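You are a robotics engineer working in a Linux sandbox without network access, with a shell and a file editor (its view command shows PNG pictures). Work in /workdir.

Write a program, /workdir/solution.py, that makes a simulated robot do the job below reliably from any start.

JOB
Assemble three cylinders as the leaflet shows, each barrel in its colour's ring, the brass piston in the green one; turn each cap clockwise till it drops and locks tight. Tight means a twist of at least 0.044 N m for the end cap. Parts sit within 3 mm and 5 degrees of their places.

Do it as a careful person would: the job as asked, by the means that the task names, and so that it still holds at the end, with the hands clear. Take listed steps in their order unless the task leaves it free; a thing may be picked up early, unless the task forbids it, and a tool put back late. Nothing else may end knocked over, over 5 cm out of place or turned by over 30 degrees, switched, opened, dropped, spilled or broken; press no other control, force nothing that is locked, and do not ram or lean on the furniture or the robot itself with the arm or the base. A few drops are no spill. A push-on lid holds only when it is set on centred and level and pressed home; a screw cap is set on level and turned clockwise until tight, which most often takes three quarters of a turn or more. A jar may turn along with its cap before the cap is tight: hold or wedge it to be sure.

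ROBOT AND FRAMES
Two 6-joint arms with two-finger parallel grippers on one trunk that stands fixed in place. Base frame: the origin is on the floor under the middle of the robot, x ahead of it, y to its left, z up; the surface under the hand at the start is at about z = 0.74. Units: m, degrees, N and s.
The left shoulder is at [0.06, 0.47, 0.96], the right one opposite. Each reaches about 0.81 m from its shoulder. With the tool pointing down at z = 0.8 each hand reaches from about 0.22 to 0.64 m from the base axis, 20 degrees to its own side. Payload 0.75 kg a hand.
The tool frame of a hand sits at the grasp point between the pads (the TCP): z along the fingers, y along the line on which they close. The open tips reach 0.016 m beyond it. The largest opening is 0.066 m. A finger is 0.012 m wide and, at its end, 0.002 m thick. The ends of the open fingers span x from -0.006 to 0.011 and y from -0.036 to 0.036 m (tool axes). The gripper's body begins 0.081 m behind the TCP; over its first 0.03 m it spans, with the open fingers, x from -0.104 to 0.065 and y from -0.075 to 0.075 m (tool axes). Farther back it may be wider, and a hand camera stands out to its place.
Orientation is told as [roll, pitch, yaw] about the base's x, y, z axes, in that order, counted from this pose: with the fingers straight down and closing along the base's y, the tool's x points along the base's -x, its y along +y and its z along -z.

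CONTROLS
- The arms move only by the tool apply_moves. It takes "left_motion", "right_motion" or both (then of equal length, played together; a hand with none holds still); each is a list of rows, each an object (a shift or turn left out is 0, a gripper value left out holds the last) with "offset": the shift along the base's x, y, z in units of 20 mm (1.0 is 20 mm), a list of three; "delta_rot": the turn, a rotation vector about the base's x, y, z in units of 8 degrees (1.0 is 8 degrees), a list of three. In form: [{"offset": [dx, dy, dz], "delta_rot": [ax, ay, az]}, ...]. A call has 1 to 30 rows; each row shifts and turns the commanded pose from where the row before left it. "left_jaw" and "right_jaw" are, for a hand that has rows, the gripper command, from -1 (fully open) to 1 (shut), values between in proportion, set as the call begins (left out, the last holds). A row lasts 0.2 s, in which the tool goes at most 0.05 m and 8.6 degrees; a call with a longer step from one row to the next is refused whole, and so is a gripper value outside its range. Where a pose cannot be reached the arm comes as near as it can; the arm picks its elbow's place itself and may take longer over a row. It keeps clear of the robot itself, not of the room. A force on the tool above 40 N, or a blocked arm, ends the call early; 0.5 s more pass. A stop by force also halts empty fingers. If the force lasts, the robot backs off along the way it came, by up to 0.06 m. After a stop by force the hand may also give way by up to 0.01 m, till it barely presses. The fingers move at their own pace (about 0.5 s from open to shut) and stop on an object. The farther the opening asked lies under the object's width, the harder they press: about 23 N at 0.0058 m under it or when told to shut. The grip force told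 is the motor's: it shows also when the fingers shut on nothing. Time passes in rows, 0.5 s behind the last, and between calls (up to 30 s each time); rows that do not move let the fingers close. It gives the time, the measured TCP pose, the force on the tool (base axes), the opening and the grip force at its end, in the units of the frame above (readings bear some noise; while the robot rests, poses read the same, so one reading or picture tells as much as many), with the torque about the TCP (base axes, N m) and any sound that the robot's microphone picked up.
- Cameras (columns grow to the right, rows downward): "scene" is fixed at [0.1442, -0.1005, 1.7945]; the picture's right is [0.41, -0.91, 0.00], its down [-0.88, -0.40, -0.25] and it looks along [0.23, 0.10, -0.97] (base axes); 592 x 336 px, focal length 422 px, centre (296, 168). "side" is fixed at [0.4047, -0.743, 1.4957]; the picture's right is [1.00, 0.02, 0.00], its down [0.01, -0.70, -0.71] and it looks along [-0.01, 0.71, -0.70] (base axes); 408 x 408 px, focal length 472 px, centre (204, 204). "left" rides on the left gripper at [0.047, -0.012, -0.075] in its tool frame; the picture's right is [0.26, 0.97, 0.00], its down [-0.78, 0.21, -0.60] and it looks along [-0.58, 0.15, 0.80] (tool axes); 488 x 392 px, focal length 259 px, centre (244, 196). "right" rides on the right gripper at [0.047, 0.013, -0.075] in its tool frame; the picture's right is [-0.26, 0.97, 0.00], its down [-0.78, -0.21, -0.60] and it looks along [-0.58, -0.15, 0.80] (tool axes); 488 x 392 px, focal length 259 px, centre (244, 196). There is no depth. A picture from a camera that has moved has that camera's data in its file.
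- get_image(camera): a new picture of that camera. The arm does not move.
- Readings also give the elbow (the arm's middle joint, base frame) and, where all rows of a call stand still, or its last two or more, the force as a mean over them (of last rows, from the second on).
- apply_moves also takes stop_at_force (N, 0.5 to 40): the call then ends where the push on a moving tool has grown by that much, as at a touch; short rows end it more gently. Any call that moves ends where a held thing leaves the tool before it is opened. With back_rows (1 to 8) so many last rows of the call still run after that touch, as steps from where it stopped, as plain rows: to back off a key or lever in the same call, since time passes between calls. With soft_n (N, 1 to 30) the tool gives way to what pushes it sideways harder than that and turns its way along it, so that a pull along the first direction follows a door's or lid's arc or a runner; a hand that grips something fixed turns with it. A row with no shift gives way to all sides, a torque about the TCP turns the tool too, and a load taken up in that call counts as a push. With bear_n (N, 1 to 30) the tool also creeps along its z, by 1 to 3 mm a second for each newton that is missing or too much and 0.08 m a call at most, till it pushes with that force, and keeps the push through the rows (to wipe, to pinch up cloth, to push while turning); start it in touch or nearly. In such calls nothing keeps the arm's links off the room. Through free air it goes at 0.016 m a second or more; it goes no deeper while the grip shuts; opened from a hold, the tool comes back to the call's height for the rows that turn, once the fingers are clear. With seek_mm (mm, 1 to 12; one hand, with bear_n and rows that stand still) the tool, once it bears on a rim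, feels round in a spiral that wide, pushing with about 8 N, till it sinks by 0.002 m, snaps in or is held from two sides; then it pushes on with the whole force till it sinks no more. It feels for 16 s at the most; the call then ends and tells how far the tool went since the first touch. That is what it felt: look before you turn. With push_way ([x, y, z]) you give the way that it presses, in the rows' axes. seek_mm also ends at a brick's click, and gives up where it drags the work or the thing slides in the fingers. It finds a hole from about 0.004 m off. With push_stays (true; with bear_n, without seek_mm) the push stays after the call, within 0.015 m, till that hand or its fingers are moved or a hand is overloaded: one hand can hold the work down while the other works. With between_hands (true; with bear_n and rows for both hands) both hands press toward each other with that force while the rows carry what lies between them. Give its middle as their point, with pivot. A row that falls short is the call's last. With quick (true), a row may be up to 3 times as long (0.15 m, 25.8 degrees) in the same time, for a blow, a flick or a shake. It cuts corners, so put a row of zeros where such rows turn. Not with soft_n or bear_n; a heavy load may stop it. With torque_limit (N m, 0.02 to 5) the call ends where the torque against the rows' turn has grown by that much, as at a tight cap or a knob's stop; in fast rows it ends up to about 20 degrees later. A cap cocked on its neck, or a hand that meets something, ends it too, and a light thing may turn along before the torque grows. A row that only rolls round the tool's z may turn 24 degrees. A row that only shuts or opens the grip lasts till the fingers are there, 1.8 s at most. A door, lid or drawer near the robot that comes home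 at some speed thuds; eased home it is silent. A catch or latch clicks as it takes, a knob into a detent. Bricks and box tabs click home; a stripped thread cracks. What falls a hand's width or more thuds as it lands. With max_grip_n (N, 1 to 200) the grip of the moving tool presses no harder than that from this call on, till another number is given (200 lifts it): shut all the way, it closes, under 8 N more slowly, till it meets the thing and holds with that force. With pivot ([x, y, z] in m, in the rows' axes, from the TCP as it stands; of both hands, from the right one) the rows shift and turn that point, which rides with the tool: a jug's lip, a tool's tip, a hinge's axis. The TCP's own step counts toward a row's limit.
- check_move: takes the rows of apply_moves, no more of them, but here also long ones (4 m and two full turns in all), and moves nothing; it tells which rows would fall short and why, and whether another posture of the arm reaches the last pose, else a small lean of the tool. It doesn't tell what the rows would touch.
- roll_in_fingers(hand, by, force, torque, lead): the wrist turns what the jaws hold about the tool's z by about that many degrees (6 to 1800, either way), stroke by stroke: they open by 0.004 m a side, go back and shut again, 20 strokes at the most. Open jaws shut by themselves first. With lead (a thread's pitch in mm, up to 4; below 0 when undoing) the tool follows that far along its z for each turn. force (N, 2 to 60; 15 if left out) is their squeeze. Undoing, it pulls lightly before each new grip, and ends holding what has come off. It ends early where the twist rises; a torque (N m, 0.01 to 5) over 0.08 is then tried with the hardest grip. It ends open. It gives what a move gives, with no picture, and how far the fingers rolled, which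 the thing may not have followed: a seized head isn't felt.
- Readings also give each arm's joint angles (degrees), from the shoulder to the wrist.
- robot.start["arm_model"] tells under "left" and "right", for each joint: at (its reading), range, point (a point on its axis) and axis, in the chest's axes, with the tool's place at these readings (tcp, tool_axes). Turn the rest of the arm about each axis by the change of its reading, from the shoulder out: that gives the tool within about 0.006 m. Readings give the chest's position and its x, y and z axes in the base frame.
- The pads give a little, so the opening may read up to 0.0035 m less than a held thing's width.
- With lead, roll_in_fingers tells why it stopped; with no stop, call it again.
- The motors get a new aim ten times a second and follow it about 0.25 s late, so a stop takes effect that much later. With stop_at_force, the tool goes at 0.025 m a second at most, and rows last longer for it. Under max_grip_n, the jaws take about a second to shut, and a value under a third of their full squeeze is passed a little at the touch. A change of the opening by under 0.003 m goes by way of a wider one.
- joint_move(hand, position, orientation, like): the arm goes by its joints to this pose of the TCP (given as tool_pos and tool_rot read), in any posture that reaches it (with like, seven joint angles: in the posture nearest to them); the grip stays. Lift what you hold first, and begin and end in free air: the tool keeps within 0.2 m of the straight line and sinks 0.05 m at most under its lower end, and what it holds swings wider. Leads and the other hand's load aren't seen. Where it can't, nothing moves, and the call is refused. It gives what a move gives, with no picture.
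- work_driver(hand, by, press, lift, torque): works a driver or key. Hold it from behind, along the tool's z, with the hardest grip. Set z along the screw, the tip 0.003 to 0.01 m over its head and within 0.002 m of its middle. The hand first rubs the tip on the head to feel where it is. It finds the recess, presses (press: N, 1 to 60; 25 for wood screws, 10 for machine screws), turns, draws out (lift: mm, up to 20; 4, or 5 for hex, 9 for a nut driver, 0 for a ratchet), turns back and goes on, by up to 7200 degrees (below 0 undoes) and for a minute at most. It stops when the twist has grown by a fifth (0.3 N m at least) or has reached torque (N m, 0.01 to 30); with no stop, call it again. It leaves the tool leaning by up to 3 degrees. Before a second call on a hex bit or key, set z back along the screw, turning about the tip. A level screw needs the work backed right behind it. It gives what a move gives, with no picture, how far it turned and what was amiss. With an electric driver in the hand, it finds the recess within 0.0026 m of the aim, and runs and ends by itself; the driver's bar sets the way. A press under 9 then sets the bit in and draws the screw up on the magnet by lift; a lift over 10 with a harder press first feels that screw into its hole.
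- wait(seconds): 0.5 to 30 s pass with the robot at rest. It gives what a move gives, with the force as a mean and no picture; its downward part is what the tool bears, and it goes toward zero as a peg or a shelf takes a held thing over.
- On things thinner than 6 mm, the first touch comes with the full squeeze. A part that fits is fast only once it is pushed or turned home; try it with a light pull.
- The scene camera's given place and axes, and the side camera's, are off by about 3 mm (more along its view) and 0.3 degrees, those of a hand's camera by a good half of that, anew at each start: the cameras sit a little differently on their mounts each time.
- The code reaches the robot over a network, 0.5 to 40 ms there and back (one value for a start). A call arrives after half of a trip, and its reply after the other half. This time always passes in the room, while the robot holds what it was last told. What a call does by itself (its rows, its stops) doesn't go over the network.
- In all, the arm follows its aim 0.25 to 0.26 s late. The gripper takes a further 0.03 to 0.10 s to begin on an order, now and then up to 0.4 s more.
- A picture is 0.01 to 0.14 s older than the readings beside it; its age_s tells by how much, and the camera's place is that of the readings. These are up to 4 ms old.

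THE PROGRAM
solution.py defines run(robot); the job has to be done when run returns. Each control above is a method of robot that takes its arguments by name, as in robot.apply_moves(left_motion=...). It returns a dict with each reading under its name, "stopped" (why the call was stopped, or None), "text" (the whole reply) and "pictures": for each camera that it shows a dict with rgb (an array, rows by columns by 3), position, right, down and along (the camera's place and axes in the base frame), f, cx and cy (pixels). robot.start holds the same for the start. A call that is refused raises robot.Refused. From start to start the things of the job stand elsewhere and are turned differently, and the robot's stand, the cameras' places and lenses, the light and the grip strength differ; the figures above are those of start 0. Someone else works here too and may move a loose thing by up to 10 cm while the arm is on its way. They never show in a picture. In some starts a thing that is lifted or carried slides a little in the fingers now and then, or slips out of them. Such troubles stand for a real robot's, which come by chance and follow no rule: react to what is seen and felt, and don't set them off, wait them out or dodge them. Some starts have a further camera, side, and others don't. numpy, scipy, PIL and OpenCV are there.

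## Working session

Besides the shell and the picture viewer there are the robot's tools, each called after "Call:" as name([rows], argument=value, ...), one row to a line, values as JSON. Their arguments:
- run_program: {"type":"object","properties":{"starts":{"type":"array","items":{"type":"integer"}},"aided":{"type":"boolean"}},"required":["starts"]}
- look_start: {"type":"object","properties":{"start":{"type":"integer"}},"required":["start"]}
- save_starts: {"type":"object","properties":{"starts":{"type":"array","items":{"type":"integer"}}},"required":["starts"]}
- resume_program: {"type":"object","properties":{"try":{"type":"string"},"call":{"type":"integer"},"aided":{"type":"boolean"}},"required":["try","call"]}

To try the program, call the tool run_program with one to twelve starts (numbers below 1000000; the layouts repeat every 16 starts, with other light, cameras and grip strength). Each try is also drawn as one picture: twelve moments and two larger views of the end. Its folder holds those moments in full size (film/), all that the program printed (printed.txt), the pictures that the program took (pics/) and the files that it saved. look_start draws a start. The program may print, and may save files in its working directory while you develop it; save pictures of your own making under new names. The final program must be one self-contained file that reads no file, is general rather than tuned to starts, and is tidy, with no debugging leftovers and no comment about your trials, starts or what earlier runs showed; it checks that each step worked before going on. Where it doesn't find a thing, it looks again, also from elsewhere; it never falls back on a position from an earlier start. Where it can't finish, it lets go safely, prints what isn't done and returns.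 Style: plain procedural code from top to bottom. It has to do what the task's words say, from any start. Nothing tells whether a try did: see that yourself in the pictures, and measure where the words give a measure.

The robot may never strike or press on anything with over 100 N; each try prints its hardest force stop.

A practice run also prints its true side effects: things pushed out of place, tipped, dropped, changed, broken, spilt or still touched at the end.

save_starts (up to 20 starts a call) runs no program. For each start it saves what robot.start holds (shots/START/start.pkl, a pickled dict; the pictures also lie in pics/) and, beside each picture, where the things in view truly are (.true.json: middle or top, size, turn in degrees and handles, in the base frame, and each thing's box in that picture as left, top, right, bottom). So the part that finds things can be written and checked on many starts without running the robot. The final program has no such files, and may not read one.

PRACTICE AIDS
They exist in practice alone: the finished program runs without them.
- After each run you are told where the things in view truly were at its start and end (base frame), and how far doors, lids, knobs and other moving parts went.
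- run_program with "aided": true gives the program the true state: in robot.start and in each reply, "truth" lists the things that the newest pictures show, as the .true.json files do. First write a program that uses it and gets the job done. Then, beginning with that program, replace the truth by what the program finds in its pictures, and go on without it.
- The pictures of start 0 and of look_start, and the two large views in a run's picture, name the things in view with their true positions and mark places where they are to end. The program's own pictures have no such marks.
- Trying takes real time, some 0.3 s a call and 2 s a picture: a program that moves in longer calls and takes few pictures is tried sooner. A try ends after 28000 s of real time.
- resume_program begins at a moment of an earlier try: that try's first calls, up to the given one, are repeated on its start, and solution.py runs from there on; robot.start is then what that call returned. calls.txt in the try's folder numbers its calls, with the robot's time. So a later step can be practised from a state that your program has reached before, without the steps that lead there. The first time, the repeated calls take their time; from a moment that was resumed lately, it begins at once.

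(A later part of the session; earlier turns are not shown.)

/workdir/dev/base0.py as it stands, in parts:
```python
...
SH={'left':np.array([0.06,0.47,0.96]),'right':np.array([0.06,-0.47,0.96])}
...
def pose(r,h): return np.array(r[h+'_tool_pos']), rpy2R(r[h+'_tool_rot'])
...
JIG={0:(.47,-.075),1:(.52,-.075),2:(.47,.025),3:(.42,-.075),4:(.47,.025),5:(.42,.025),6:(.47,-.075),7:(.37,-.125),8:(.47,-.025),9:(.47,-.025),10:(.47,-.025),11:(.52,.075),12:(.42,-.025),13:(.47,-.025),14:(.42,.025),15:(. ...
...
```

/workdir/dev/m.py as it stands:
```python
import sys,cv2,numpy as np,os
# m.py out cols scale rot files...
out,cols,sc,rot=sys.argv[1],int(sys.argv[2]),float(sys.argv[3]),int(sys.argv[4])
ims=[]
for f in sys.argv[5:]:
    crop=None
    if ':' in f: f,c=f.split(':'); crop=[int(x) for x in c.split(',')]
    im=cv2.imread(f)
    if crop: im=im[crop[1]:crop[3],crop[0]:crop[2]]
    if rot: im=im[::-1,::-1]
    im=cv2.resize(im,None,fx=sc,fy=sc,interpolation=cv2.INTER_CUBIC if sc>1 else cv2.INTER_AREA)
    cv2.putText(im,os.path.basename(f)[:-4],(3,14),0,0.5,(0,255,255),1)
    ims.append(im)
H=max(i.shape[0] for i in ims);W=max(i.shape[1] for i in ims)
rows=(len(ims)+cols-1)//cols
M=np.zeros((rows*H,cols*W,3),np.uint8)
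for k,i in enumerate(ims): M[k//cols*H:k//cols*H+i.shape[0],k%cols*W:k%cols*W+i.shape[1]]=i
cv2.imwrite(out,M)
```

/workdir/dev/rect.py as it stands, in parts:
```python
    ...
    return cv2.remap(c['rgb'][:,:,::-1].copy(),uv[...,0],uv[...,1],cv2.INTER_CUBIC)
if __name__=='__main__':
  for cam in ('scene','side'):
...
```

```bash
cd /workdir; cat runs/005_start0/printed.txt | sed 's/  */ /g'
```

```text
go cmd [ 0. 0. -0.] pos [-3.2 -2.8 5.2] rot [0.61 1. 0.17] dq [-0.43 -1.08 0.84 1.81 0.57 -1.47] [0.4, 0.2, 0.8] 4.9 
wait cmd [ 0. 0. -0.] pos [-3.4 -2.7 3.9] rot [0.74 0.99 0.31] dq [-0.46 -1.03 1.04 2.03 0.22 -1.76] [0.0, 0.5, 1.6] 6.4 
wait cmd [ 0. 0. -0.] pos [-3.6 -2.9 3.5] rot [0.67 1.06 0.31] dq [-0.46 -1. 1.04 2.02 0.28 -1.76] [0.2, 0.9, 1.0] 7.9 
wait cmd [ 0. 0. -0.] pos [-3.8 -3.1 3. ] rot [0.67 1.06 0.31] dq [-0.46 -1. 1.15 2.03 0.17 -1.76] [0.2, 0.0, 1.6] 9.4 
zero cmd [ 0. 0. -0.] pos [-3.9 -3.1 2.8] rot [0.67 1.06 0.31] dq [-0.45 -1. 1.19 2.02 0.13 -1.76] [0.7, 0.4, 0.8] 10.2 
zero cmd [ 0. 0. -0.] pos [-3.9 -3.2 2.7] rot [0.6 1.14 0.31] dq [-0.46 -0.95 1.1 2.02 0.28 -1.76] [0.3, 0.8, 1.2] 10.9 
zero cmd [ 0. 0. -0.] pos [-4. -3.3 2.5] rot [0.6 1.14 0.31] dq [-0.46 -0.96 1.16 2.02 0.23 -1.76] [-0.3, 0.2, 0.3] 11.6 
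zero cmd [ 0. 0. -0.] pos [-4. -3.5 2.4] rot [0.6 1.14 0.31] dq [-0.48 -0.98 1.21 2.03 0.19 -1.78] [-0.4, 0.0, 1.5] 12.3 
zero cmd [ 0. 0. -0.] pos [-4.1 -3.6 2.2] rot [0.6 1.14 0.31] dq [-0.48 -0.98 1.27 2.04 0.14 -1.79] [0.4, 0.4, 0.8] 13.1 
zero cmd [ 0. 0. -0.] pos [-4.1 -3.7 2.1] rot [0.6 1.14 0.31] dq [-0.48 -0.99 1.29 2.04 0.12 -1.8 ] [0.3, -1.0, 1.1] 13.8 
zero5 cmd [ 0. 0. -0.] pos [-4.1 -3.5 1.8] rot [0.54 1.21 0.31] dq [-0.47 -0.89 1.15 2.03 0.27 -1.77] [0.0, -0.7, 1.0] 15.3 
zero5 cmd [ 0. 0. -0.] pos [-4.2 -3.6 1.5] rot [0.54 1.21 0.31] dq [-0.47 -0.88 1.21 2.03 0.2 -1.77] [0.1, -0.2, 0.7] 16.8 
zero5 cmd [ 0. 0. -0.] pos [-4.3 -3.7 1.3] rot [0.54 1.21 0.31] dq [-0.47 -0.89 1.26 2.03 0.15 -1.78] [-0.2, 0.4, 0.4] 18.3 
tiny cmd [-0.01 0.01 -0. ] pos [-4.6 -3.8 1.2] rot [0.54 1.21 0.31] dq [-0.45 -0.94 1.36 2.03 0.1 -1.76] [-1.1, -0.2, 0.3] 19.1 
tiny cmd [-0.01 0.01 -0. ] pos [-4.6 -3.9 1.1] rot [0.54 1.21 0.31] dq [-0.46 -0.94 1.39 2.03 0.07 -1.77] [-0.1, -0.2, 0.9] 19.8 
tiny cmd [-0.02 0.02 -0. ] pos [-4.7 -3.9 1. ] rot [0.47 1.28 0.31] dq [-0.46 -0.89 1.31 2.02 0.21 -1.76] [0.3, 0.4, -0.1] 20.5 
tiny cmd [-0.03 0.03 -0. ] pos [-4.7 -4. 0.9] rot [0.47 1.28 0.31] dq [-0.47 -0.9 1.33 2.03 0.19 -1.77] [0.5, 0.5, 0.2] 21.2 
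tiny cmd [-0.03 0.04 -0. ] pos [-4.7 -4. 0.8] rot [0.47 1.28 0.31] dq [-0.47 -0.89 1.34 2.03 0.18 -1.77] [-0.5, 0.5, 1.1] 22.0 
tiny cmd [-0.04 0.04 -0. ] pos [-4.7 -4. 0.7] rot [0.47 1.28 0.31] dq [-0.47 -0.88 1.34 2.03 0.16 -1.78] [0.1, -0.1, 1.1] 22.7 
tiny cmd [-0.05 0.05 -0. ] pos [-4.9 -4.1 0.6] rot [0.47 1.28 0.31] dq [-0.46 -0.91 1.42 2.03 0.12 -1.77] [-0.5, -0.4, 0.8] 23.4 
tiny cmd [-0.06 0.06 -0. ] pos [-4.9 -4.1 0.5] rot [0.47 1.28 0.31] dq [-0.46 -0.9 1.42 2.03 0.1 -1.77] [-0.8, -0.5, 0.9] 24.1 
tan cmd [-0.26 0.27 0. ] pos [-4.9 -4.1 0.5] rot [0.47 1.28 0.31] dq [-0.5 -0.9 1.42 2.05 0.1 -1.82] [-2.2, -2.2, 0.9] 24.9 
tan cmd [-0.47 0.49 -0. ] pos [-4.9 -4.1 0.4] rot [0.47 1.28 0.31] dq [-0.53 -0.89 1.43 2.06 0.09 -1.86] [-2.2, -1.5, -0.4] 25.6 
tan cmd [-0.68 0.71 -0. ] pos [-4.9 -4.1 0.4] rot [0.47 1.28 0.31] dq [-0.57 -0.89 1.43 2.08 0.09 -1.91] [-1.5, -2.4, 0.3] 26.3 
tan cmd [-0.89 0.92 -0. ] pos [-4.6 -4.2 0. ] rot [0.4 1.35 0.3 ] dq [-0.63 -0.78 1.28 2.11 0.22 -1.98] [-2.0, -3.0, 0.3] 27.0 
tan cmd [-1.1 1.14 -0. ] pos [-4.6 -4.1 0. ] rot [0.47 1.28 0.31] dq [-0.66 -0.82 1.37 2.13 0.07 -2.03] [-1.4, -2.7, 1.1] 27.7 
tan cmd [-1.3 1.35 -0. ] pos [-4.8 -4.2 -0.9] rot [0.33 1.43 0.3 ] dq [-0.68 -0.68 1.26 2.13 0.24 -2.05] [-4.0, -3.7, -0.5] 28.5 
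tan cmd [-1.51 1.57 -0. ] pos [-4.7 -4.1 -0.8] rot [0.33 1.43 0.3 ] dq [-0.72 -0.66 1.21 2.15 0.28 -2.09] [-3.1, -3.7, 0.5] 29.2 
tan cmd [-1.72 1.79 -0. ] pos [-4.7 -4. -0.8] rot [0.33 1.43 0.3 ] dq [-0.74 -0.65 1.18 2.16 0.29 -2.13] [-2.5, -3.7, 0.2] 29.9 
tan cmd [-1.93 2. -0. ] pos [-4.6 -3.9 -0.8] rot [0.33 1.43 0.3 ] dq [-0.78 -0.62 1.14 2.18 0.31 -2.17] [-1.6, -2.2, 1.2] 30.6 
tan cmd [-2.14 2.22 -0. ] pos [-5.4 -3.3 -0.8] rot [0.33 1.43 0.4 ] dq [-0.71 -0.65 1.19 2.19 0.29 -2.21] [-1.8, -3.5, 0.5] 31.4 
tan cmd [-2.35 2.43 -0. ] pos [-5.4 -3.2 -0.8] rot [0.33 1.43 0.4 ] dq [-0.74 -0.64 1.17 2.21 0.3 -2.25] [-2.7, -2.6, 1.6] 32.1 
tan cmd [-2.55 2.65 -0. ] pos [-5.4 -3.1 -0.8] rot [0.33 1.43 0.4 ] dq [-0.76 -0.63 1.15 2.22 0.31 -2.28] [-2.0, -1.9, 1.5] 32.8 
tan cmd [-2.76 2.87 0. ] pos [-5.4 -3. -0.8] rot [0.33 1.43 0.4 ] dq [-0.79 -0.61 1.12 2.23 0.32 -2.31] [-2.5, -3.2, 0.6] 33.5 
tan cmd [-2.97 3.08 -0. ] pos [-5.4 -2.9 -0.8] rot [0.33 1.43 0.4 ] dq [-0.82 -0.6 1.1 2.24 0.32 -2.35] [-2.2, -2.3, 0.4] 34.2 
-tan cmd [-2.76 2.87 0. ] pos [-5.4 -2.9 -0.8] rot [0.33 1.43 0.4 ] dq [-0.78 -0.6 1.1 2.23 0.33 -2.3 ] [-2.0, -2.7, 0.8] 35.0 
-tan cmd [-2.55 2.65 -0. ] pos [-5.4 -2.8 -0.9] rot [0.33 1.43 0.4 ] dq [-0.74 -0.58 1.08 2.21 0.32 -2.25] [-0.6, -2.0, -0.1] 35.7 
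-tan cmd [-2.35 2.43 -0. ] pos [-4.9 -2.5 -0.9] rot [0.4 1.35 0.4 ] dq [-0.72 -0.53 1. 2.2 0.25 -2.23] [0.3, -0.5, 0.4] 36.4 
-tan cmd [-2.14 2.22 -0. ] pos [-4.9 -2.5 -0.9] rot [0.4 1.35 0.4 ] dq [-0.69 -0.53 1. 2.18 0.25 -2.18] [0.3, 0.2, 1.2] 37.1 
-tan cmd [-1.93 2. -0. ] pos [-5. -2.4 -1. ] rot [0.4 1.35 0.4 ] dq [-0.63 -0.52 1.01 2.16 0.23 -2.12] [-2.6, -1.8, 0.3] 37.9 
-tan cmd [-1.72 1.79 -0. ] pos [-4.9 -2.4 -1. ] rot [0.4 1.35 0.4 ] dq [-0.61 -0.5 0.98 2.15 0.24 -2.08] [-1.1, -1.8, 0.8] 38.6 
-tan cmd [-1.51 1.57 -0. ] pos [-4.9 -2.3 -1. ] rot [0.4 1.35 0.4 ] dq [-0.57 -0.49 0.96 2.12 0.25 -2.03] [-1.2, -0.9, -0.3] 39.3 
-tan cmd [-1.3 1.35 -0. ] pos [-4.9 -2.3 -1.1] rot [0.4 1.35 0.4 ] dq [-0.53 -0.48 0.96 2.11 0.24 -1.98] [-1.3, -1.1, 0.0] 40.0 
-tan cmd [-1.1 1.14 -0. ] pos [-4.9 -2.3 -1.1] rot [0.4 1.35 0.4 ] dq [-0.5 -0.48 0.96 2.09 0.24 -1.94] [-2.2, -1.0, 0.2] 40.8 
-tan cmd [-0.89 0.92 -0. ] pos [-4.9 -2.3 -1.1] rot [0.4 1.35 0.4 ] dq [-0.46 -0.48 0.96 2.07 0.24 -1.89] [-1.1, -1.1, 1.1] 41.5 
-tan cmd [-0.68 0.71 -0. ] pos [-4.9 -2.4 -1.2] rot [0.4 1.35 0.4 ] dq [-0.44 -0.48 0.99 2.06 0.22 -1.86] [-2.9, -3.1, 0.6] 42.2 
-tan cmd [-0.47 0.49 -0. ] pos [-5.2 -2.6 -1.3] rot [0.33 1.43 0.4 ] dq [-0.4 -0.49 1. 2.04 0.31 -1.8 ] [-1.9, -1.0, 0.5] 42.9 
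-tan cmd [-0.26 0.27 0. ] pos [-5.1 -2.5 -1.3] rot [0.33 1.43 0.4 ] dq [-0.36 -0.46 0.95 2.02 0.34 -1.76] [-0.8, -1.0, 1.0] 43.6 
-tan cmd [-0.06 0.06 -0. ] pos [-5.1 -2.5 -1.3] rot [0.33 1.43 0.4 ] dq [-0.33 -0.46 0.95 2. 0.34 -1.71] [-0.6, -1.4, 0.7] 44.4 
-tan cmd [ 0.15 -0.16 -0. ] pos [-5. -2.6 -1.4] rot [0.33 1.43 0.4 ] dq [-0.31 -0.45 0.95 1.99 0.32 -1.69] [-1.4, -1.7, 0.0] 45.1 
-tan cmd [ 0.36 -0.37 -0. ] pos [-5. -2.6 -1.4] rot [0.33 1.43 0.4 ] dq [-0.27 -0.45 0.95 1.98 0.32 -1.65] [-2.1, -1.1, 0.8] 45.8 
-tan cmd [ 0.57 -0.59 0. ] pos [-4.9 -2.4 -1.3] rot [0.4 1.35 0.5 ] dq [-0.24 -0.47 0.99 2.01 0.21 -1.74] [1.1, 1.2, 0.6] 46.5 
-tan cmd [ 0.78 -0.81 0. ] pos [-4.9 -2.5 -1.4] rot [0.4 1.35 0.5 ] dq [-0.22 -0.48 1.02 2. 0.18 -1.71] [-0.9, 2.1, -0.3] 47.3 
-tan cmd [ 0.99 -1.02 -0. ] pos [-4.7 -2.9 -1.6] rot [0.4 1.35 0.5 ] dq [-0.23 -0.48 1.07 2.01 0.14 -1.73] [-0.8, -0.4, -0.5] 48.0 
-tan cmd [ 1.19 -1.24 0. ] pos [-4.6 -3. -1.6] rot [0.4 1.35 0.4 ] dq [-0.2 -0.48 1.08 1.95 0.13 -1.56] [-1.8, -0.2, 1.3] 48.7 
rad cmd [ 1.55 -0.89 -0. ] pos [-4.4 -3.2 -1.6] rot [0.4 1.35 0.5 ] dq [-0.25 -0.57 1.24 2.02 0.06 -1.75] [-0.6, -0.1, 0.9] 49.5 
rad cmd [ 1.91 -0.54 -0. ] pos [-4.4 -3.3 -2.1] rot [0.33 1.43 0.5 ] dq [-0.26 -0.58 1.34 2.02 0.07 -1.75] [-2.9, -3.5, 0.6] 50.2 
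rad cmd [ 2.27 -0.2 0. ] pos [-4.4 -3.3 -2.1] rot [0.33 1.43 0.4 ] dq [-0.24 -0.68 1.52 1.96 -0.01 -1.61] [-4.4, -3.2, 0.3] 50.9 
rad cmd [ 2.63 0.15 -0. ] pos [-4.3 -3.3 -2.1] rot [0.33 1.43 0.4 ] dq [-0.25 -0.75 1.66 1.97 -0.08 -1.62] [-3.4, -2.4, 0.5] 51.6 
rad cmd [ 2.99 0.5 -0. ] pos [-4. -3. -1.9] rot [0.26 1.5 0.4 ] dq [-0.25 -0.74 1.57 1.96 0.1 -1.6 ] [-3.2, -2.0, 1.3] 52.4 
rad cmd [ 3.35 0.84 -0. ] pos [-3.6 -2.7 -1.9] rot [0.26 1.5 0.4 ] dq [-0.26 -0.74 1.57 1.96 0.1 -1.61] [-4.0, -3.8, 0.1] 53.1 
rad cmd [3.71 1.19 0. ] pos [-3.2 -2.2 -1.8] rot [0.26 1.5 0.4 ] dq [-0.25 -0.73 1.52 1.95 0.13 -1.59] [-4.2, -2.9, -0.3] 53.8 
rad cmd [ 4.07 1.54 -0. ] pos [-2.9 -2. -2. ] rot [0.26 1.5 0.4 ] dq [-0.25 -0.74 1.59 1.95 0.08 -1.6 ] [-4.1, -3.1, 0.0] 54.5 
rad cmd [ 4.43 1.88 -0. ] pos [-2.7 -1.8 -2.6] rot [0.26 1.5 0.4 ] dq [-0.25 -0.72 1.69 1.95 -0.04 -1.6 ] [-4.2, -3.5, 0.7] 55.3 
rad cmd [ 4.79 2.23 -0. ] pos [-1.5 -1.4 -3. ] rot [0.26 1.5 0.4 ] dq [-0.31 -0.57 1.49 1.98 0.01 -1.67] [-3.3, -3.4, 1.1] 56.0 
rad cmd [ 5.15 2.58 -0. ] pos [-1.1 -1.1 -2.5] rot [0.26 1.5 0.4 ] dq [-0.32 -0.62 1.47 1.97 0.08 -1.67] [-3.8, -3.7, 1.1] 56.7 
rad cmd [ 5.51 2.92 -0. ] pos [-0.9 -1. -1.7] rot [0.26 1.5 0.4 ] dq [-0.33 -0.75 1.54 1.97 0.14 -1.68] [-3.4, -3.0, 0.2] 57.4 
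rad cmd [ 5.87 3.27 -0. ] pos [-0.8 -1. -1.6] rot [0.26 1.5 0.4 ] dq [-0.34 -0.84 1.69 1.98 0.08 -1.69] [-3.6, -2.7, 1.3] 58.2 
rad cmd [6.23 3.62 0. ] pos [-0.7 -1. -1.6] rot [0.26 1.5 0.4 ] dq [-0.34 -0.92 1.84 1.98 0.01 -1.7 ] [-3.3, -3.9, 0.5] 58.9 
z cmd [ 6.23 3.62 -1. ] pos [-0.7 -0.9 -3.2] rot [0.19 1.57 0.4 ] dq [-0.34 -0.8 1.72 1.97 0.11 -1.69] [-4.4, -3.2, 0.0] 59.6 
z cmd [ 6.23 3.62 -2. ] pos [-0.5 -0.7 -4. ] rot [0.19 1.57 0.4 ] dq [-0.34 -0.76 1.61 1.98 0.18 -1.69] [-4.1, -2.1, 1.4] 60.3 
z cmd [ 6.23 3.62 -3. ] pos [-0.2 -0.7 -4.6] rot [0.19 1.57 0.4 ] dq [-0.36 -0.76 1.52 1.99 0.27 -1.72] [-3.8, -1.9, 1.1] 61.0 
z cmd [ 6.23 3.62 -4. ] pos [ 0.3 -0.3 -4.4] rot [0.33 1.43 0.4 ] dq [-0.37 -0.85 1.48 2. 0.19 -1.74] [-1.0, -1.6, 1.0] 61.8 
z cmd [ 6.23 3.62 -5. ] pos [ 0.3 -0.4 -5.7] rot [0.26 1.5 0.4 ] dq [-0.37 -0.78 1.4 2. 0.31 -1.75] [-3.4, -2.0, 0.7] 62.5 
z cmd [ 6.23 3.62 -6. ] pos [ 0.6 -0.4 -6.6] rot [0.26 1.5 0.4 ] dq [-0.4 -0.75 1.32 2.02 0.36 -1.78] [-4.2, -1.6, 0.2] 63.2 
z cmd [ 6.23 3.62 -7. ] pos [ 0.9 -0.2 -7.1] rot [0.33 1.43 0.4 ] dq [-0.4 -0.78 1.3 2.03 0.31 -1.8 ] [-2.0, -2.1, 1.0] 63.9 
z cmd [ 6.23 3.62 -8. ] pos [ 1.4 0.5 -7.2] rot [0.53 1.21 0.41] dq [-0.39 -0.85 1.32 2.04 0.06 -1.8 ] [-2.3, -0.3, 1.4] 64.7 
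z cmd [ 6.23 3.62 -9. ] pos [ 1.4 0.5 -7.3] rot [0.53 1.21 0.41] dq [-0.39 -0.94 1.29 2.04 0.18 -1.8 ] [-2.2, -0.4, 1.1] 65.4 
z cmd [ 6.23 3.62 -10. ] pos [ 1.2 0.1 -9.9] rot [0.4 1.35 0.4 ] dq [-0.4 -0.77 1.26 2.05 0.24 -1.83] [-2.4, -1.2, 1.0] 66.1 
z cmd [ 6.23 3.62 -11. ] pos [ 1.5 0.4 -10.9] rot [0.4 1.35 0.4 ] dq [-0.4 -0.69 1.11 2.05 0.31 -1.83] [-2.1, -1.2, 1.3] 66.8 
z cmd [ 6.23 3.62 -12. ] pos [ 1.8 0.6 -11.8] rot [0.4 1.35 0.4 ] dq [-0.41 -0.63 0.99 2.05 0.38 -1.84] [-2.0, -1.3, 1.4] 67.5 
z cmd [ 6.23 3.62 -13. ] pos [ 1.7 0.5 -12.9] rot [0.4 1.35 0.4 ] dq [-0.41 -0.65 1.04 2.06 0.34 -1.85] [-1.8, -0.8, 1.5] 68.3 
z cmd [ 6.23 3.62 -14. ] pos [ 2.1 0.6 -13.9] rot [0.4 1.35 0.4 ] dq [-0.43 -0.58 0.92 2.07 0.4 -1.88] [-1.7, -1.1, 1.0] 69.0 
z cmd [ 6.23 3.62 -15. ] pos [ 2.6 1. -13.7] rot [0.53 1.21 0.41] dq [-0.44 -0.68 0.89 2.09 0.32 -1.9 ] [0.7, -0.2, 1.0] 69.7 
z cmd [ 6.23 3.62 -16. ] pos [ 2.6 1.3 -13.6] rot [0.67 1.06 0.41] dq [-0.41 -0.84 1.01 2.09 0.16 -1.89] [-0.1, 0.1, 1.0] 70.5 
tan+still cmd [ 5.89 3.98 -16. ] pos [ 2.4 1.1 -14.9] rot [0.6 1.14 0.41] dq [-0.47 -0.72 1.04 2.12 0.11 -1.96] [-0.9, -0.1, 2.1] 71.6 
tan+still cmd [ 5.54 4.34 -16. ] pos [ 2.4 1.1 -15.1] rot [0.53 1.21 0.41] dq [-0.53 -0.65 0.93 2.14 0.26 -2.03] [0.0, -0.5, 1.1] 72.7 
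tan+still cmd [ 5.19 4.7 -16. ] pos [ 2.3 1. -15.3] rot [0.53 1.21 0.41] dq [-0.58 -0.66 0.99 2.17 0.21 -2.11] [-1.1, -0.6, 1.1] 73.8 
tan+still cmd [ 4.85 5.06 -16. ] pos [ 2.3 1. -15.4] rot [0.53 1.21 0.41] dq [-0.64 -0.65 0.99 2.2 0.19 -2.18] [-1.4, -0.9, 0.7] 74.9 
tan+still cmd [ 4.5 5.42 -16. ] pos [ 2.2 1. -15.5] rot [0.53 1.21 0.41] dq [-0.69 -0.65 1.02 2.23 0.17 -2.25] [-0.7, -1.1, 0.6] 76.1 
tan+still cmd [ 4.15 5.78 -16. ] pos [ 2.2 1. -15.6] rot [0.53 1.21 0.41] dq [-0.75 -0.64 1.02 2.26 0.16 -2.32] [-0.7, -0.5, 0.9] 77.2 
tan+still cmd [ 3.81 6.14 -16. ] pos [ 2.1 1. -15.8] rot [0.47 1.28 0.41] dq [-0.79 -0.59 0.94 2.27 0.29 -2.38] [0.0, -1.1, 0.2] 78.3 
tan+still cmd [ 3.46 6.5 -16. ] pos [ 2.1 1. -15.9] rot [0.47 1.28 0.31] dq [-0.84 -0.58 0.94 2.25 0.27 -2.3 ] [-1.9, -1.4, 1.2] 79.4 
tan+still cmd [ 3.11 6.86 -16. ] pos [ 2. 1.1 -16. ] rot [0.47 1.28 0.31] dq [-0.88 -0.57 0.95 2.27 0.25 -2.36] [-0.7, -1.9, 0.5] 80.5 
tan+still cmd [ 2.77 7.22 -16. ] pos [ 1.9 1.2 -16.1] rot [0.47 1.28 0.31] dq [-0.92 -0.57 0.96 2.29 0.24 -2.41] [-1.8, -1.7, 0.8] 81.7 
tanstop cmd [ 2.42 7.58 -16. ] pos [ 1.2 1.8 -16.2] rot [0.47 1.28 0.31] dq [-0.87 -0.57 0.99 2.27 0.2 -2.35] [-1.4, -2.1, 2.0] 82.4 
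tanstop cmd [ 2.07 7.94 -16. ] pos [ 1.1 1.8 -16.3] rot [0.47 1.28 0.31] dq [-0.92 -0.58 1.02 2.29 0.18 -2.42] [-0.9, -1.5, 1.1] 83.1 
tanstop cmd [ 1.72 8.3 -16. ] pos [ 0.2 2.8 -16.3] rot [0.47 1.28 0.41] dq [-0.84 -0.57 1.01 2.3 0.18 -2.44] [-2.2, -2.2, 1.1] 83.8 
tanstop cmd [ 1.38 8.66 -16. ] pos [ 0.1 2.9 -16.3] rot [0.47 1.28 0.31] dq [-0.86 -0.57 1.02 2.27 0.18 -2.34] [-1.4, -1.4, 0.8] 84.6 
tanstop cmd [ 1.03 9.02 -16. ] pos [ -0.6 3.7 -16.5] rot [0.47 1.28 0.41] dq [-0.81 -0.55 1.01 2.29 0.16 -2.41] [-1.7, -2.3, 1.0] 85.3 
tanstop cmd [ 0.68 9.38 -16. ] pos [ -0.7 3.7 -16.5] rot [0.47 1.28 0.41] dq [-0.86 -0.56 1.03 2.32 0.15 -2.47] [-1.7, -2.3, 1.8] 86.0 
tanstop cmd [ 0.34 9.74 -16. ] pos [ -0.7 3.8 -16.6] rot [0.47 1.28 0.41] dq [-0.91 -0.54 1.01 2.34 0.14 -2.54] [-2.0, -2.4, 0.5] 86.7 
tanstop cmd [ -0.01 10.1 -16. ] pos [ -1.5 4.6 -16.6] rot [0.47 1.28 0.41] dq [-0.84 -0.55 1.03 2.31 0.13 -2.44] [-2.1, -1.3, 1.3] 87.5 
tanstop cmd [ -0.36 10.46 -16. ] pos [ -1.6 4.6 -16.7] rot [0.4 1.35 0.4 ] dq [-0.89 -0.5 0.94 2.33 0.28 -2.5 ] [-2.5, -2.3, 0.9] 88.2 
tanstop cmd [ -0.7 10.82 -16. ] pos [ -2.2 5.6 -17. ] rot [0.33 1.29 0.37] dq [-0.77 -0.43 0.86 2.13 0.27 -2.25] [-1.7, -1.4, -0.2] 88.9 
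```

```bash
cd /workdir; cat > dev/t3.py <<'E'
from base0 import *
D=pickle.load(open('../runs/004_start9/log.pkl','rb'))
ims=[]
for h in ('right','left'):
    L=[l for l in D['log'] if l['h']==h and l['im'] is not None][-5:]
    print([l['r'][h+'_grip_width'] for l in L],[l['r'][h+'_grip_force'] for l in L])
    ims.append(np.hstack([((l['im']['rgb'][:,:,::-1]/255.)**0.5*255).astype(np.uint8) for l in [L[4],L[0],L[2],L[3]]]))
    # nominal mount
    A=[];B=[]
    for s in (0,3,5,9):
      for l in pickle.load(open(f'../runs/004_start{s}/log.pkl','rb'))['log']:
        if l['h']==h and l['im'] is not None:
            p,R=pose(l['r'],h); c=l['im']; A.append((c['position']-p)@R); B.append(R.T@np.array([c['right'],c['down'],c['along']]).T)
    print(np.median(A,0).round(5),np.std(A,0)); print(np.median(B,0).round(4).T)
cv2.imwrite('../v/a.png',np.vstack(ims))
E
cd dev; python3 t3.py; cd ..; P=runs/003_start0/pics; python3 dev/m.py v/b.png 2 4.5 0 $P/016_right.png:50,0,250,150 $P/030_right.png:160,200,360,350 runs/004_start3/pics/009_right.png:280,240,480,390 runs/004_start3/pics/078_right.png:120,280,320,392
```

```text
[0.0502, 0.033, 0.0161, 0.0, 0.066] [0.1, 0.1, 0.0, 25.9, 0.0]
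[ 0.04714  0.01235 -0.07586] [0.00027026 0.00037858 0.00017035]
[[-2.560e-01  9.667e-01  2.000e-04]
 [-7.754e-01 -2.052e-01 -5.973e-01]
 [-5.773e-01 -1.530e-01  8.020e-01]]
[0.0502, 0.0332, 0.0171, 0.0001, 0.0656] [0.1, 0.1, 0.0, 26.3, 0.0]
[ 0.04666 -0.01222 -0.07588] [0.00089601 0.00064965 0.00035669]
[[ 2.562e-01  9.666e-01 -1.000e-04]
 [-7.756e-01  2.055e-01 -5.967e-01]
 [-5.768e-01  1.530e-01  8.025e-01]]
```

View /workdir/v/a.png

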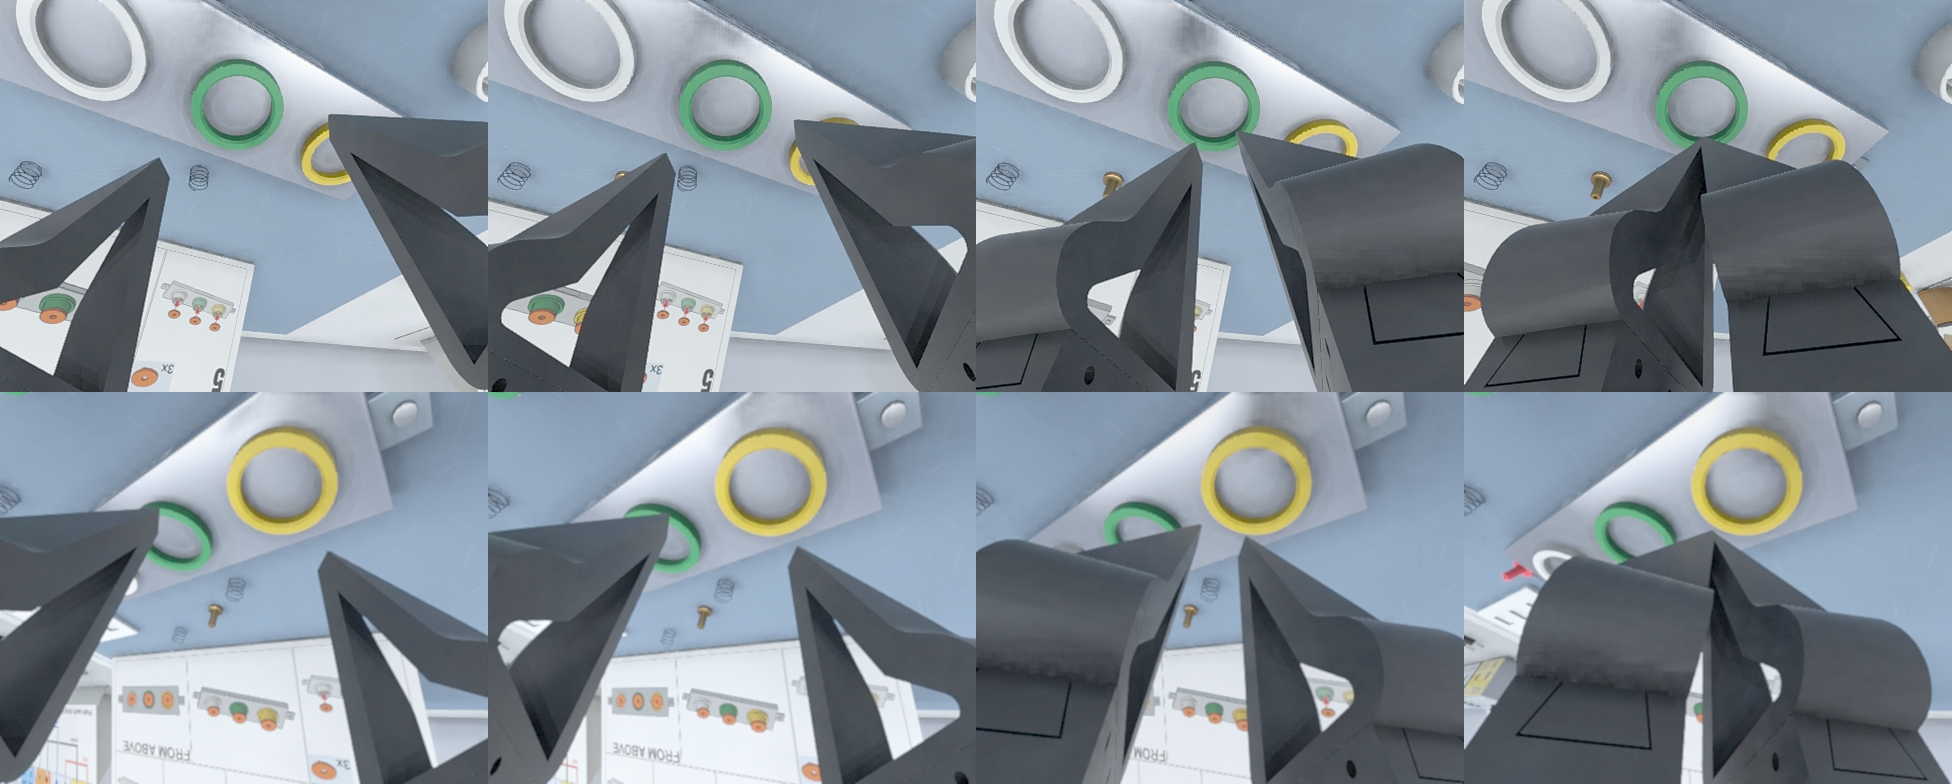

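View /workdir/v/b.png

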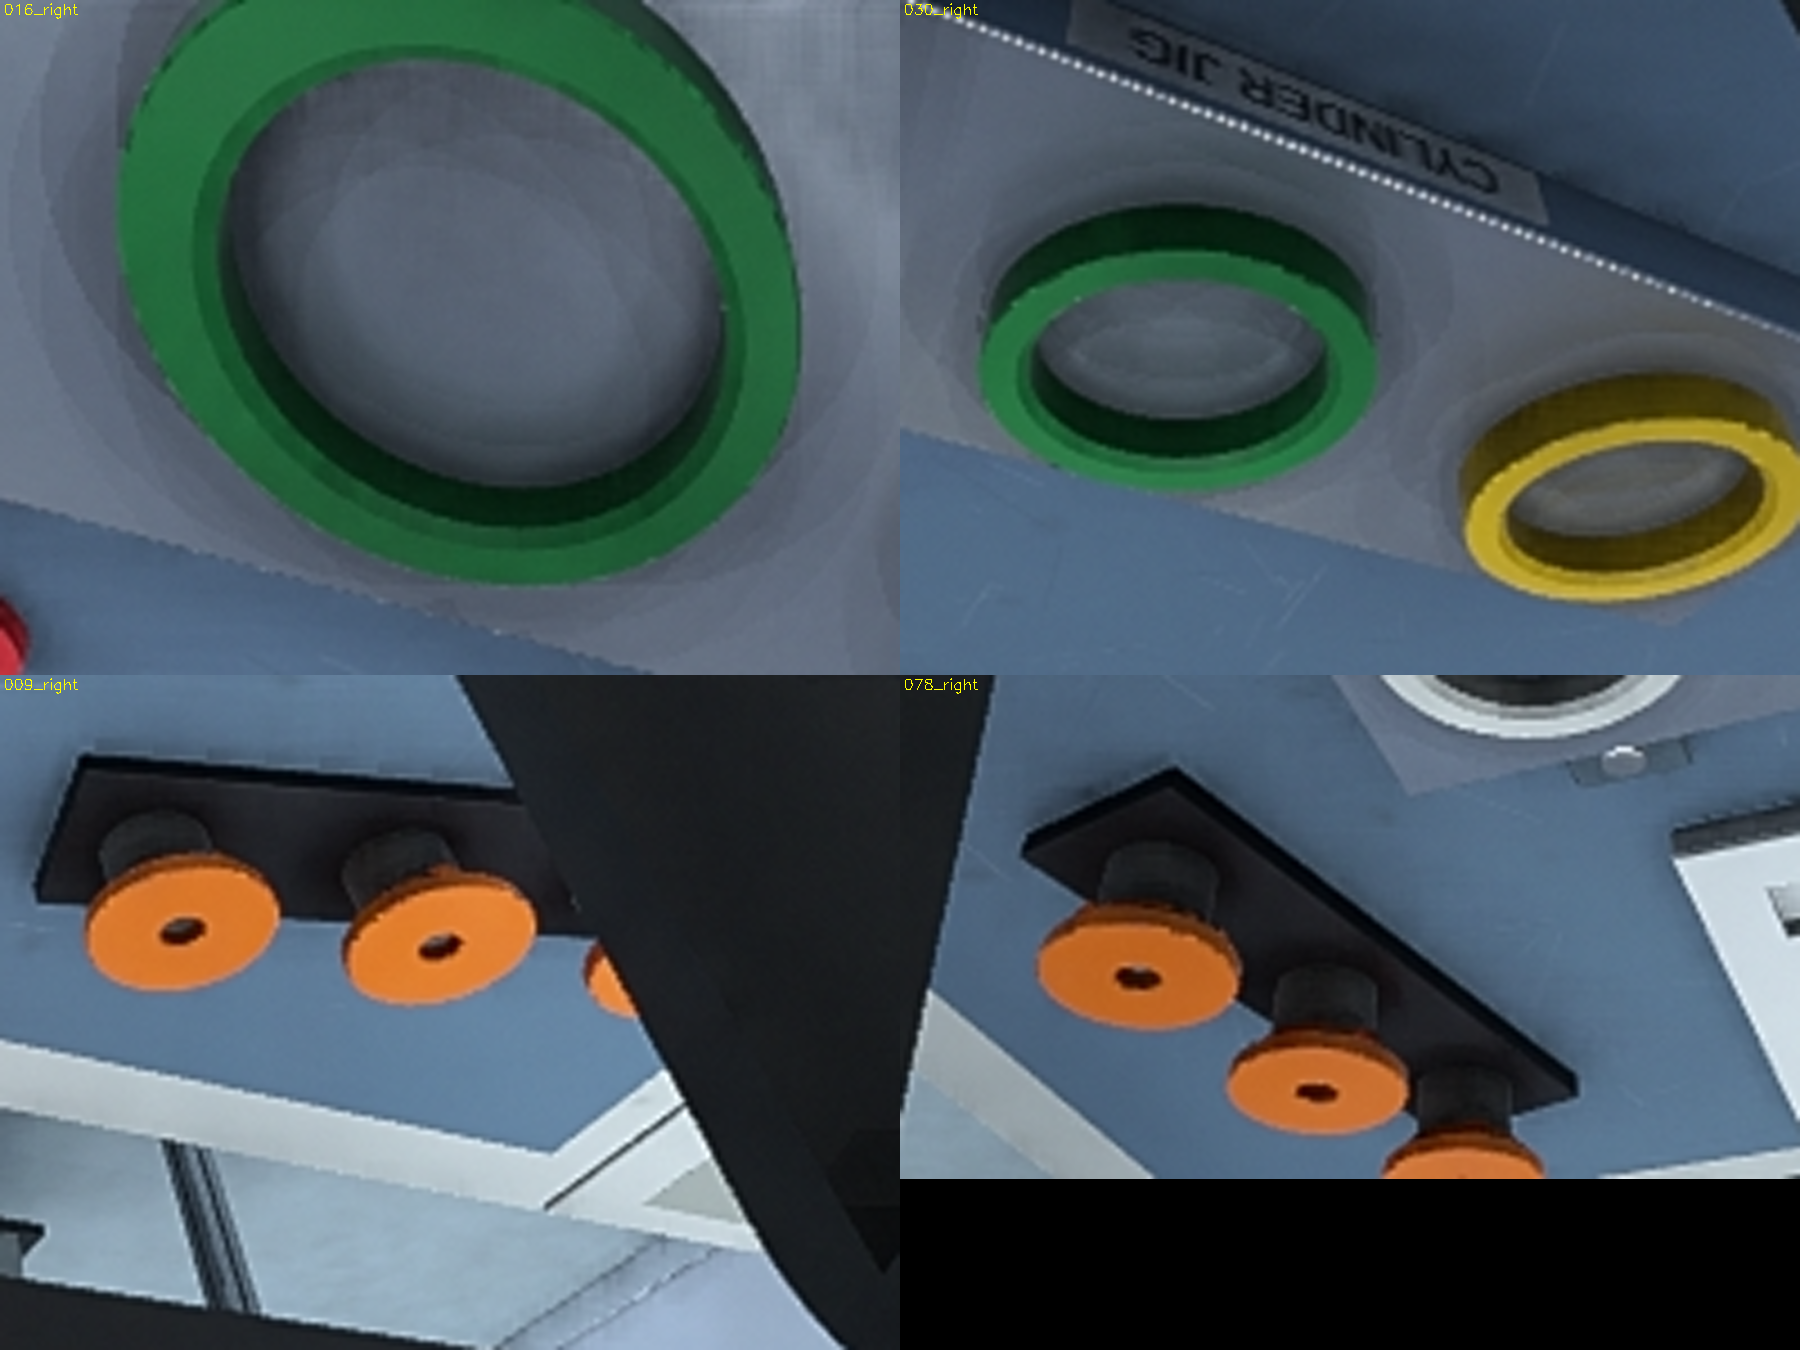

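```bash
cd /workdir/dev; cat > vis0.py <<'E'
from base0 import *
from scipy.optimize import least_squares
def mkcam(pic): 
    C=np.array([pic['right'],pic['down'],pic['along']]).T; u,_,v=np.linalg.svd(C)
    return dict(pos=np.array(pic['position'],float),axes=u@v,f=pic['f'],mid=np.array([pic['cx']-.5,pic['cy']-.5]))
def project(cam,P):
    d=(P-cam['pos'])@cam['axes']; return d[...,:2]/np.maximum(d[...,2:],1e-3)*cam['f']+cam['mid']
def sample(img,uv):
    sh=uv.shape[:-1]; m=uv.reshape(-1,2).astype(np.float32); n=len(m); pad=(-n)%1024
    m=np.concatenate([m,np.zeros((pad,2),np.float32)]).reshape(-1,1024,2)
    o=cv2.remap(img,m,None,cv2.INTER_LINEAR,borderMode=cv2.BORDER_CONSTANT,borderValue=0)
    return o.reshape((-1,)+img.shape[2:])[:n].reshape(sh+img.shape[2:])
def moved(cam,x,pivot):
    Q=Rot.from_rotvec(x[3:6]).as_matrix()
    return dict(cam,pos=pivot+Q@(cam['pos']-pivot)+x[:3],axes=Q@cam['axes'])
def hidden(P,eye,tubes,eps=1.2e-4):
    d=eye-P; out=np.zeros(len(P),bool); dz=np.where(abs(d[:,2])<1e-9,1e-9,d[:,2])
    a=(d[:,:2]**2).sum(1)+1e-15
    for x,y,ro,ri,z0,z1 in tubes:
        o=P[:,:2]-(x,y); ta,tb=(z0+eps-P[:,2])/dz,(z1-eps-P[:,2])/dz
        t0,t1=np.maximum(np.minimum(ta,tb),0),np.minimum(np.maximum(ta,tb),1)
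        b=(o*d[:,:2]).sum(1); c=(o*o).sum(1); r2=lambda t:a*t*t+2*b*t+c
        out|=(t1>t0)&(r2(np.clip(-b/a,t0,t1))<(ro-eps)**2)&(np.maximum(r2(t0),r2(t1))>(ri+eps)**2)
    return out
def edges(img,uv,n,reach):
    s=np.arange(-reach-1,reach+1.01,0.5); t=np.stack([-n[:,1],n[:,0]],1)
    pr=sum(sample(img,uv[:,None]+s[None,:,None]*n[:,None]+k*t[:,None]) for k in(-1,0,1))/3
    g=np.linalg.norm(pr[:,2:]-pr[:,:-2],axis=2); s=s[1:-1]
    a,b,c=g[:,:-2],g[:,1:-1],g[:,2:]
    peak=(b>a)&(b>=c)&(b>6)&(b>0.3*g.max(1,keepdims=True))
    off=s[1:-1]+0.25*(a-c)/np.minimum(a-2*b+c,-1e-6)
    return np.where(peak,off,1e3),np.where(peak,b,0)
def normals(cam,P,T):
    uv=project(cam,P); t=project(cam,P+1e-4*T)-uv; t/=np.linalg.norm(t,axis=1,keepdims=True)+1e-12
    return uv,np.stack([t[:,1],-t[:,0]],1)
def circ(c,r,z,a): return np.stack([c[0]+r*np.cos(a),c[1]+r*np.sin(a),z+0*a],1),np.stack([-np.sin(a),np.cos(a),0*a],1)
def line(a,b,n):
    a,b=np.array(a,float),np.array(b,float); t=(np.arange(n)+.5)[:,None]/n
    return a+(b-a)*t,np.tile((b-a)/np.linalg.norm(b-a),(n,1))
def openmask(ims):
    m=np.percentile(np.array([i['rgb'].max(2) for i in ims]),85,axis=0)<85
    return (cv2.dilate(m.astype(np.uint8),np.ones((9,9),np.uint8))==0).astype(np.float32)
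def chroma(rgb):
    f=cv2.GaussianBlur(rgb.astype(np.float32),(0,0),1.0)+8; r,g,b=np.log(f).transpose(2,0,1)
    return np.clip(np.minimum(g-r,g-b)/0.3,0,1),np.clip((np.minimum(r,g)-b)/0.5,0,1)*(r-g<0.35)
E
cat > fitjig.py <<'E'
from vis0 import *
import sys
np.set_printoptions(precision=2,suppress=True,linewidth=220)
A=np.arange(72)*np.pi/36
names='pitch ro ri ch hr hp lx ly'.split()
dims=np.array([82,28,21,1.5,7,16,40,125.])
def model(d,c):
    pitch,ro,ri,ch,hr,hp,lx,ly=d/1000; zp=.74+hp; parts=[];tubes=[]
    for k in(1,0,-1):
        o=(c[0],c[1]+k*pitch)
        parts+=[circ(o,ro,zp+hr,A),circ(o,ro,zp,A),circ(o,ri,zp+hr-ch,A),circ(o,ri,zp,A)]
        tubes+=[(*o,ro,ri+ch,zp-.001,zp+hr),(*o,ro,ri,zp-.001,zp+hr-ch)]
    K=[(c[0]+a*lx,c[1]+b*ly) for a,b in((1,1),(1,-1),(-1,-1),(-1,1),(1,1))]
    for z in(zp,.74):
        for i in range(4): parts.append(line(K[i]+(z,),K[i+1]+(z,),(50,16)[i%2]))
    return np.concatenate([p[0] for p in parts]),np.concatenate([p[1] for p in parts]),np.concatenate([[i]*len(p[0]) for i,p in enumerate(parts)]),tubes
def measure(v,d,reach):
    P,T,I,tubes=model(d,v['c']); cam=moved(v['cam'],v['x'],v['p']); uv,n=normals(cam,P,T)
    e=cam['pos'][:2]-v['c']; lx,ly=d[6:]/1000
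    ok=~hidden(P,cam['pos'],tubes)&(sample(v['mask'],uv)>.99)&(uv>6).all(1)&(uv<(481,385)).all(1)
    for i,good in zip(range(16,20),(e[0]>lx+.03,e[1]<-ly-.03,e[0]<-lx-.03,e[1]>ly+.03)):
        if not good: ok&=I!=i
    off,g=edges(v['img'],uv[ok],n[ok],reach)
    j=np.argmax(g*np.exp(-.5*(np.minimum(off,50)/(reach*.6))**2),1); o=off[np.arange(len(j)),j]
    k=np.flatnonzero(ok)[o<100]; v.update(k=k,n=n[k],t=(uv[k]*n[k]).sum(1)+o[o<100],I=I[k])
def res(v,x,P): return (project(moved(v['cam'],x,v['p']),P[v['k']])*v['n']).sum(1)-v['t']
def fit(v,d,reaches):
    P=model(d,v['c'])[0]
    for reach in reaches:
        measure(v,d,reach); v['x']=least_squares(lambda x:res(v,x,P),v['x'],loss='cauchy',f_scale=reach/6,x_scale=[1e-3]*3+[1e-2]*3).x
def coarse(v):
    G,Y=chroma(v['rgb']); best=(-1e9,)
    pts=[circ((v['c'][0],v['c'][1]+k*.082),.0245,.762,A[::3])[0] for k in(0,1)]
    S=np.stack(np.meshgrid(np.arange(-40,41,2.),np.arange(-40,41,2.)),-1).reshape(-1,1,2)
    x=np.zeros(6); tg=[]
    for P,M in zip(pts,(G,Y)):
        uv=project(v['cam'],P); s=sample(cv2.GaussianBlur(M,(0,0),2),uv+S).sum(1); tg.append((P,uv+S[s.argmax()],s.max()>5))
    v['x']=least_squares(lambda x:np.concatenate([(project(moved(v['cam'],x,v['p']),P)-t).ravel()*g for P,t,g in tg]+[x/([.001]*3+[.01]*3)]),x).x
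if __name__=='__main__':
  V=[]
  for s in(0,3,5,9):
    D=pickle.load(open(f'../runs/004_start{s}/log.pkl','rb'))
    for h in SH:
        L=[l for l in D['log'] if l['h']==h and l['im'] is not None and l['r'][h+'_grip_width']>.06]
        mask=openmask([l['im'] for l in L[:36]])
        for l in L:
            v=dict(s=s,h=h,l=l,rgb=l['im']['rgb'],cam=mkcam(l['im']),p=pose(l['r'],h)[0],mask=mask,c=np.array(JIG[s]))
            V.append(v); coarse(v)
  for it in range(4):
    H=np.zeros((8,8));g=np.zeros(8)
    for v in V:
        v['img']=cv2.GaussianBlur(v['rgb'].astype(np.float32),(0,0),.6)
        fit(v,dims,(8,4) if it<2 else (3,2)); del v['img']
        P=model(dims,v['c'])[0]; r=res(v,v['x'],P); w=1/(1+(r/(1.5 if it<2 else .4))**2); v['med']=np.median(abs(r))
        Jx=np.array([(res(v,v['x']+1e-6*e,P)-r)/1e-6 for e in np.eye(6)]).T
        Jd=np.array([(res(v,v['x'],model(dims+1e-3*e,v['c'])[0])-r)/1e-3 for e in np.eye(8)]).T
        Jd-=Jx@np.linalg.solve(Jx.T@(w[:,None]*Jx),Jx.T@(w[:,None]*Jd))
        H+=Jd.T@(w[:,None]*Jd); g+=Jd.T@(w*r)
    H[0,0]+=1e12; dims=dims-np.linalg.solve(H,g)*1.2
    print(dict(zip(names,dims.round(2))),np.percentile([v['med'] for v in V],[10,50,90,100]),flush=True)
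  ims=[]
  for v in V[::len(V)//12][:12]:
    im=cv2.resize(v['rgb'][:,:,::-1],None,fx=1,fy=1)
    for u in project(moved(v['cam'],v['x'],v['p']),model(dims,v['c'])[0][v['k']]): im[int(u[1]+.5)%392,int(u[0]+.5)%488]=(255,0,255)
    ims.append(im)
  cv2.imwrite('../v/a.png',np.vstack([np.hstack(ims[4*i:4*i+4]) for i in range(3)]))
  for v in V: v['l']=dict(v['l'],im=None); del v['rgb'],v['mask']
  pickle.dump((V,dims),open('jigviews.pkl','wb'))
E
time python3 fitjig.py
```

```text
{'pitch': np.float64(82.0), 'ro': np.float64(27.6), 'ri': np.float64(20.93), 'ch': np.float64(1.31), 'hr': np.float64(7.48), 'hp': np.float64(14.4), 'lx': np.float64(40.4), 'ly': np.float64(126.68)} [0.26 0.34 0.43 0.77]
{'pitch': np.float64(82.0), 'ro': np.float64(27.55), 'ri': np.float64(20.93), 'ch': np.float64(1.4), 'hr': np.float64(7.8), 'hp': np.float64(13.97), 'lx': np.float64(40.45), 'ly': np.float64(127.48)} [0.15 0.2  0.29 0.37]
{'pitch': np.float64(82.0), 'ro': np.float64(27.55), 'ri': np.float64(20.94), 'ch': np.float64(1.36), 'hr': np.float64(7.85), 'hp': np.float64(14.27), 'lx': np.float64(40.43), 'ly': np.float64(127.53)} [0.13 0.16 0.27 0.34]
{'pitch': np.float64(82.0), 'ro': np.float64(27.55), 'ri': np.float64(20.94), 'ch': np.float64(1.36), 'hr': np.float64(7.86), 'hp': np.float64(14.4), 'lx': np.float64(40.42), 'ly': np.float64(127.54)} [0.12 0.16 0.27 0.34]
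real	0m34.515s
user	0m34.239s
sys	0m0.323s
```

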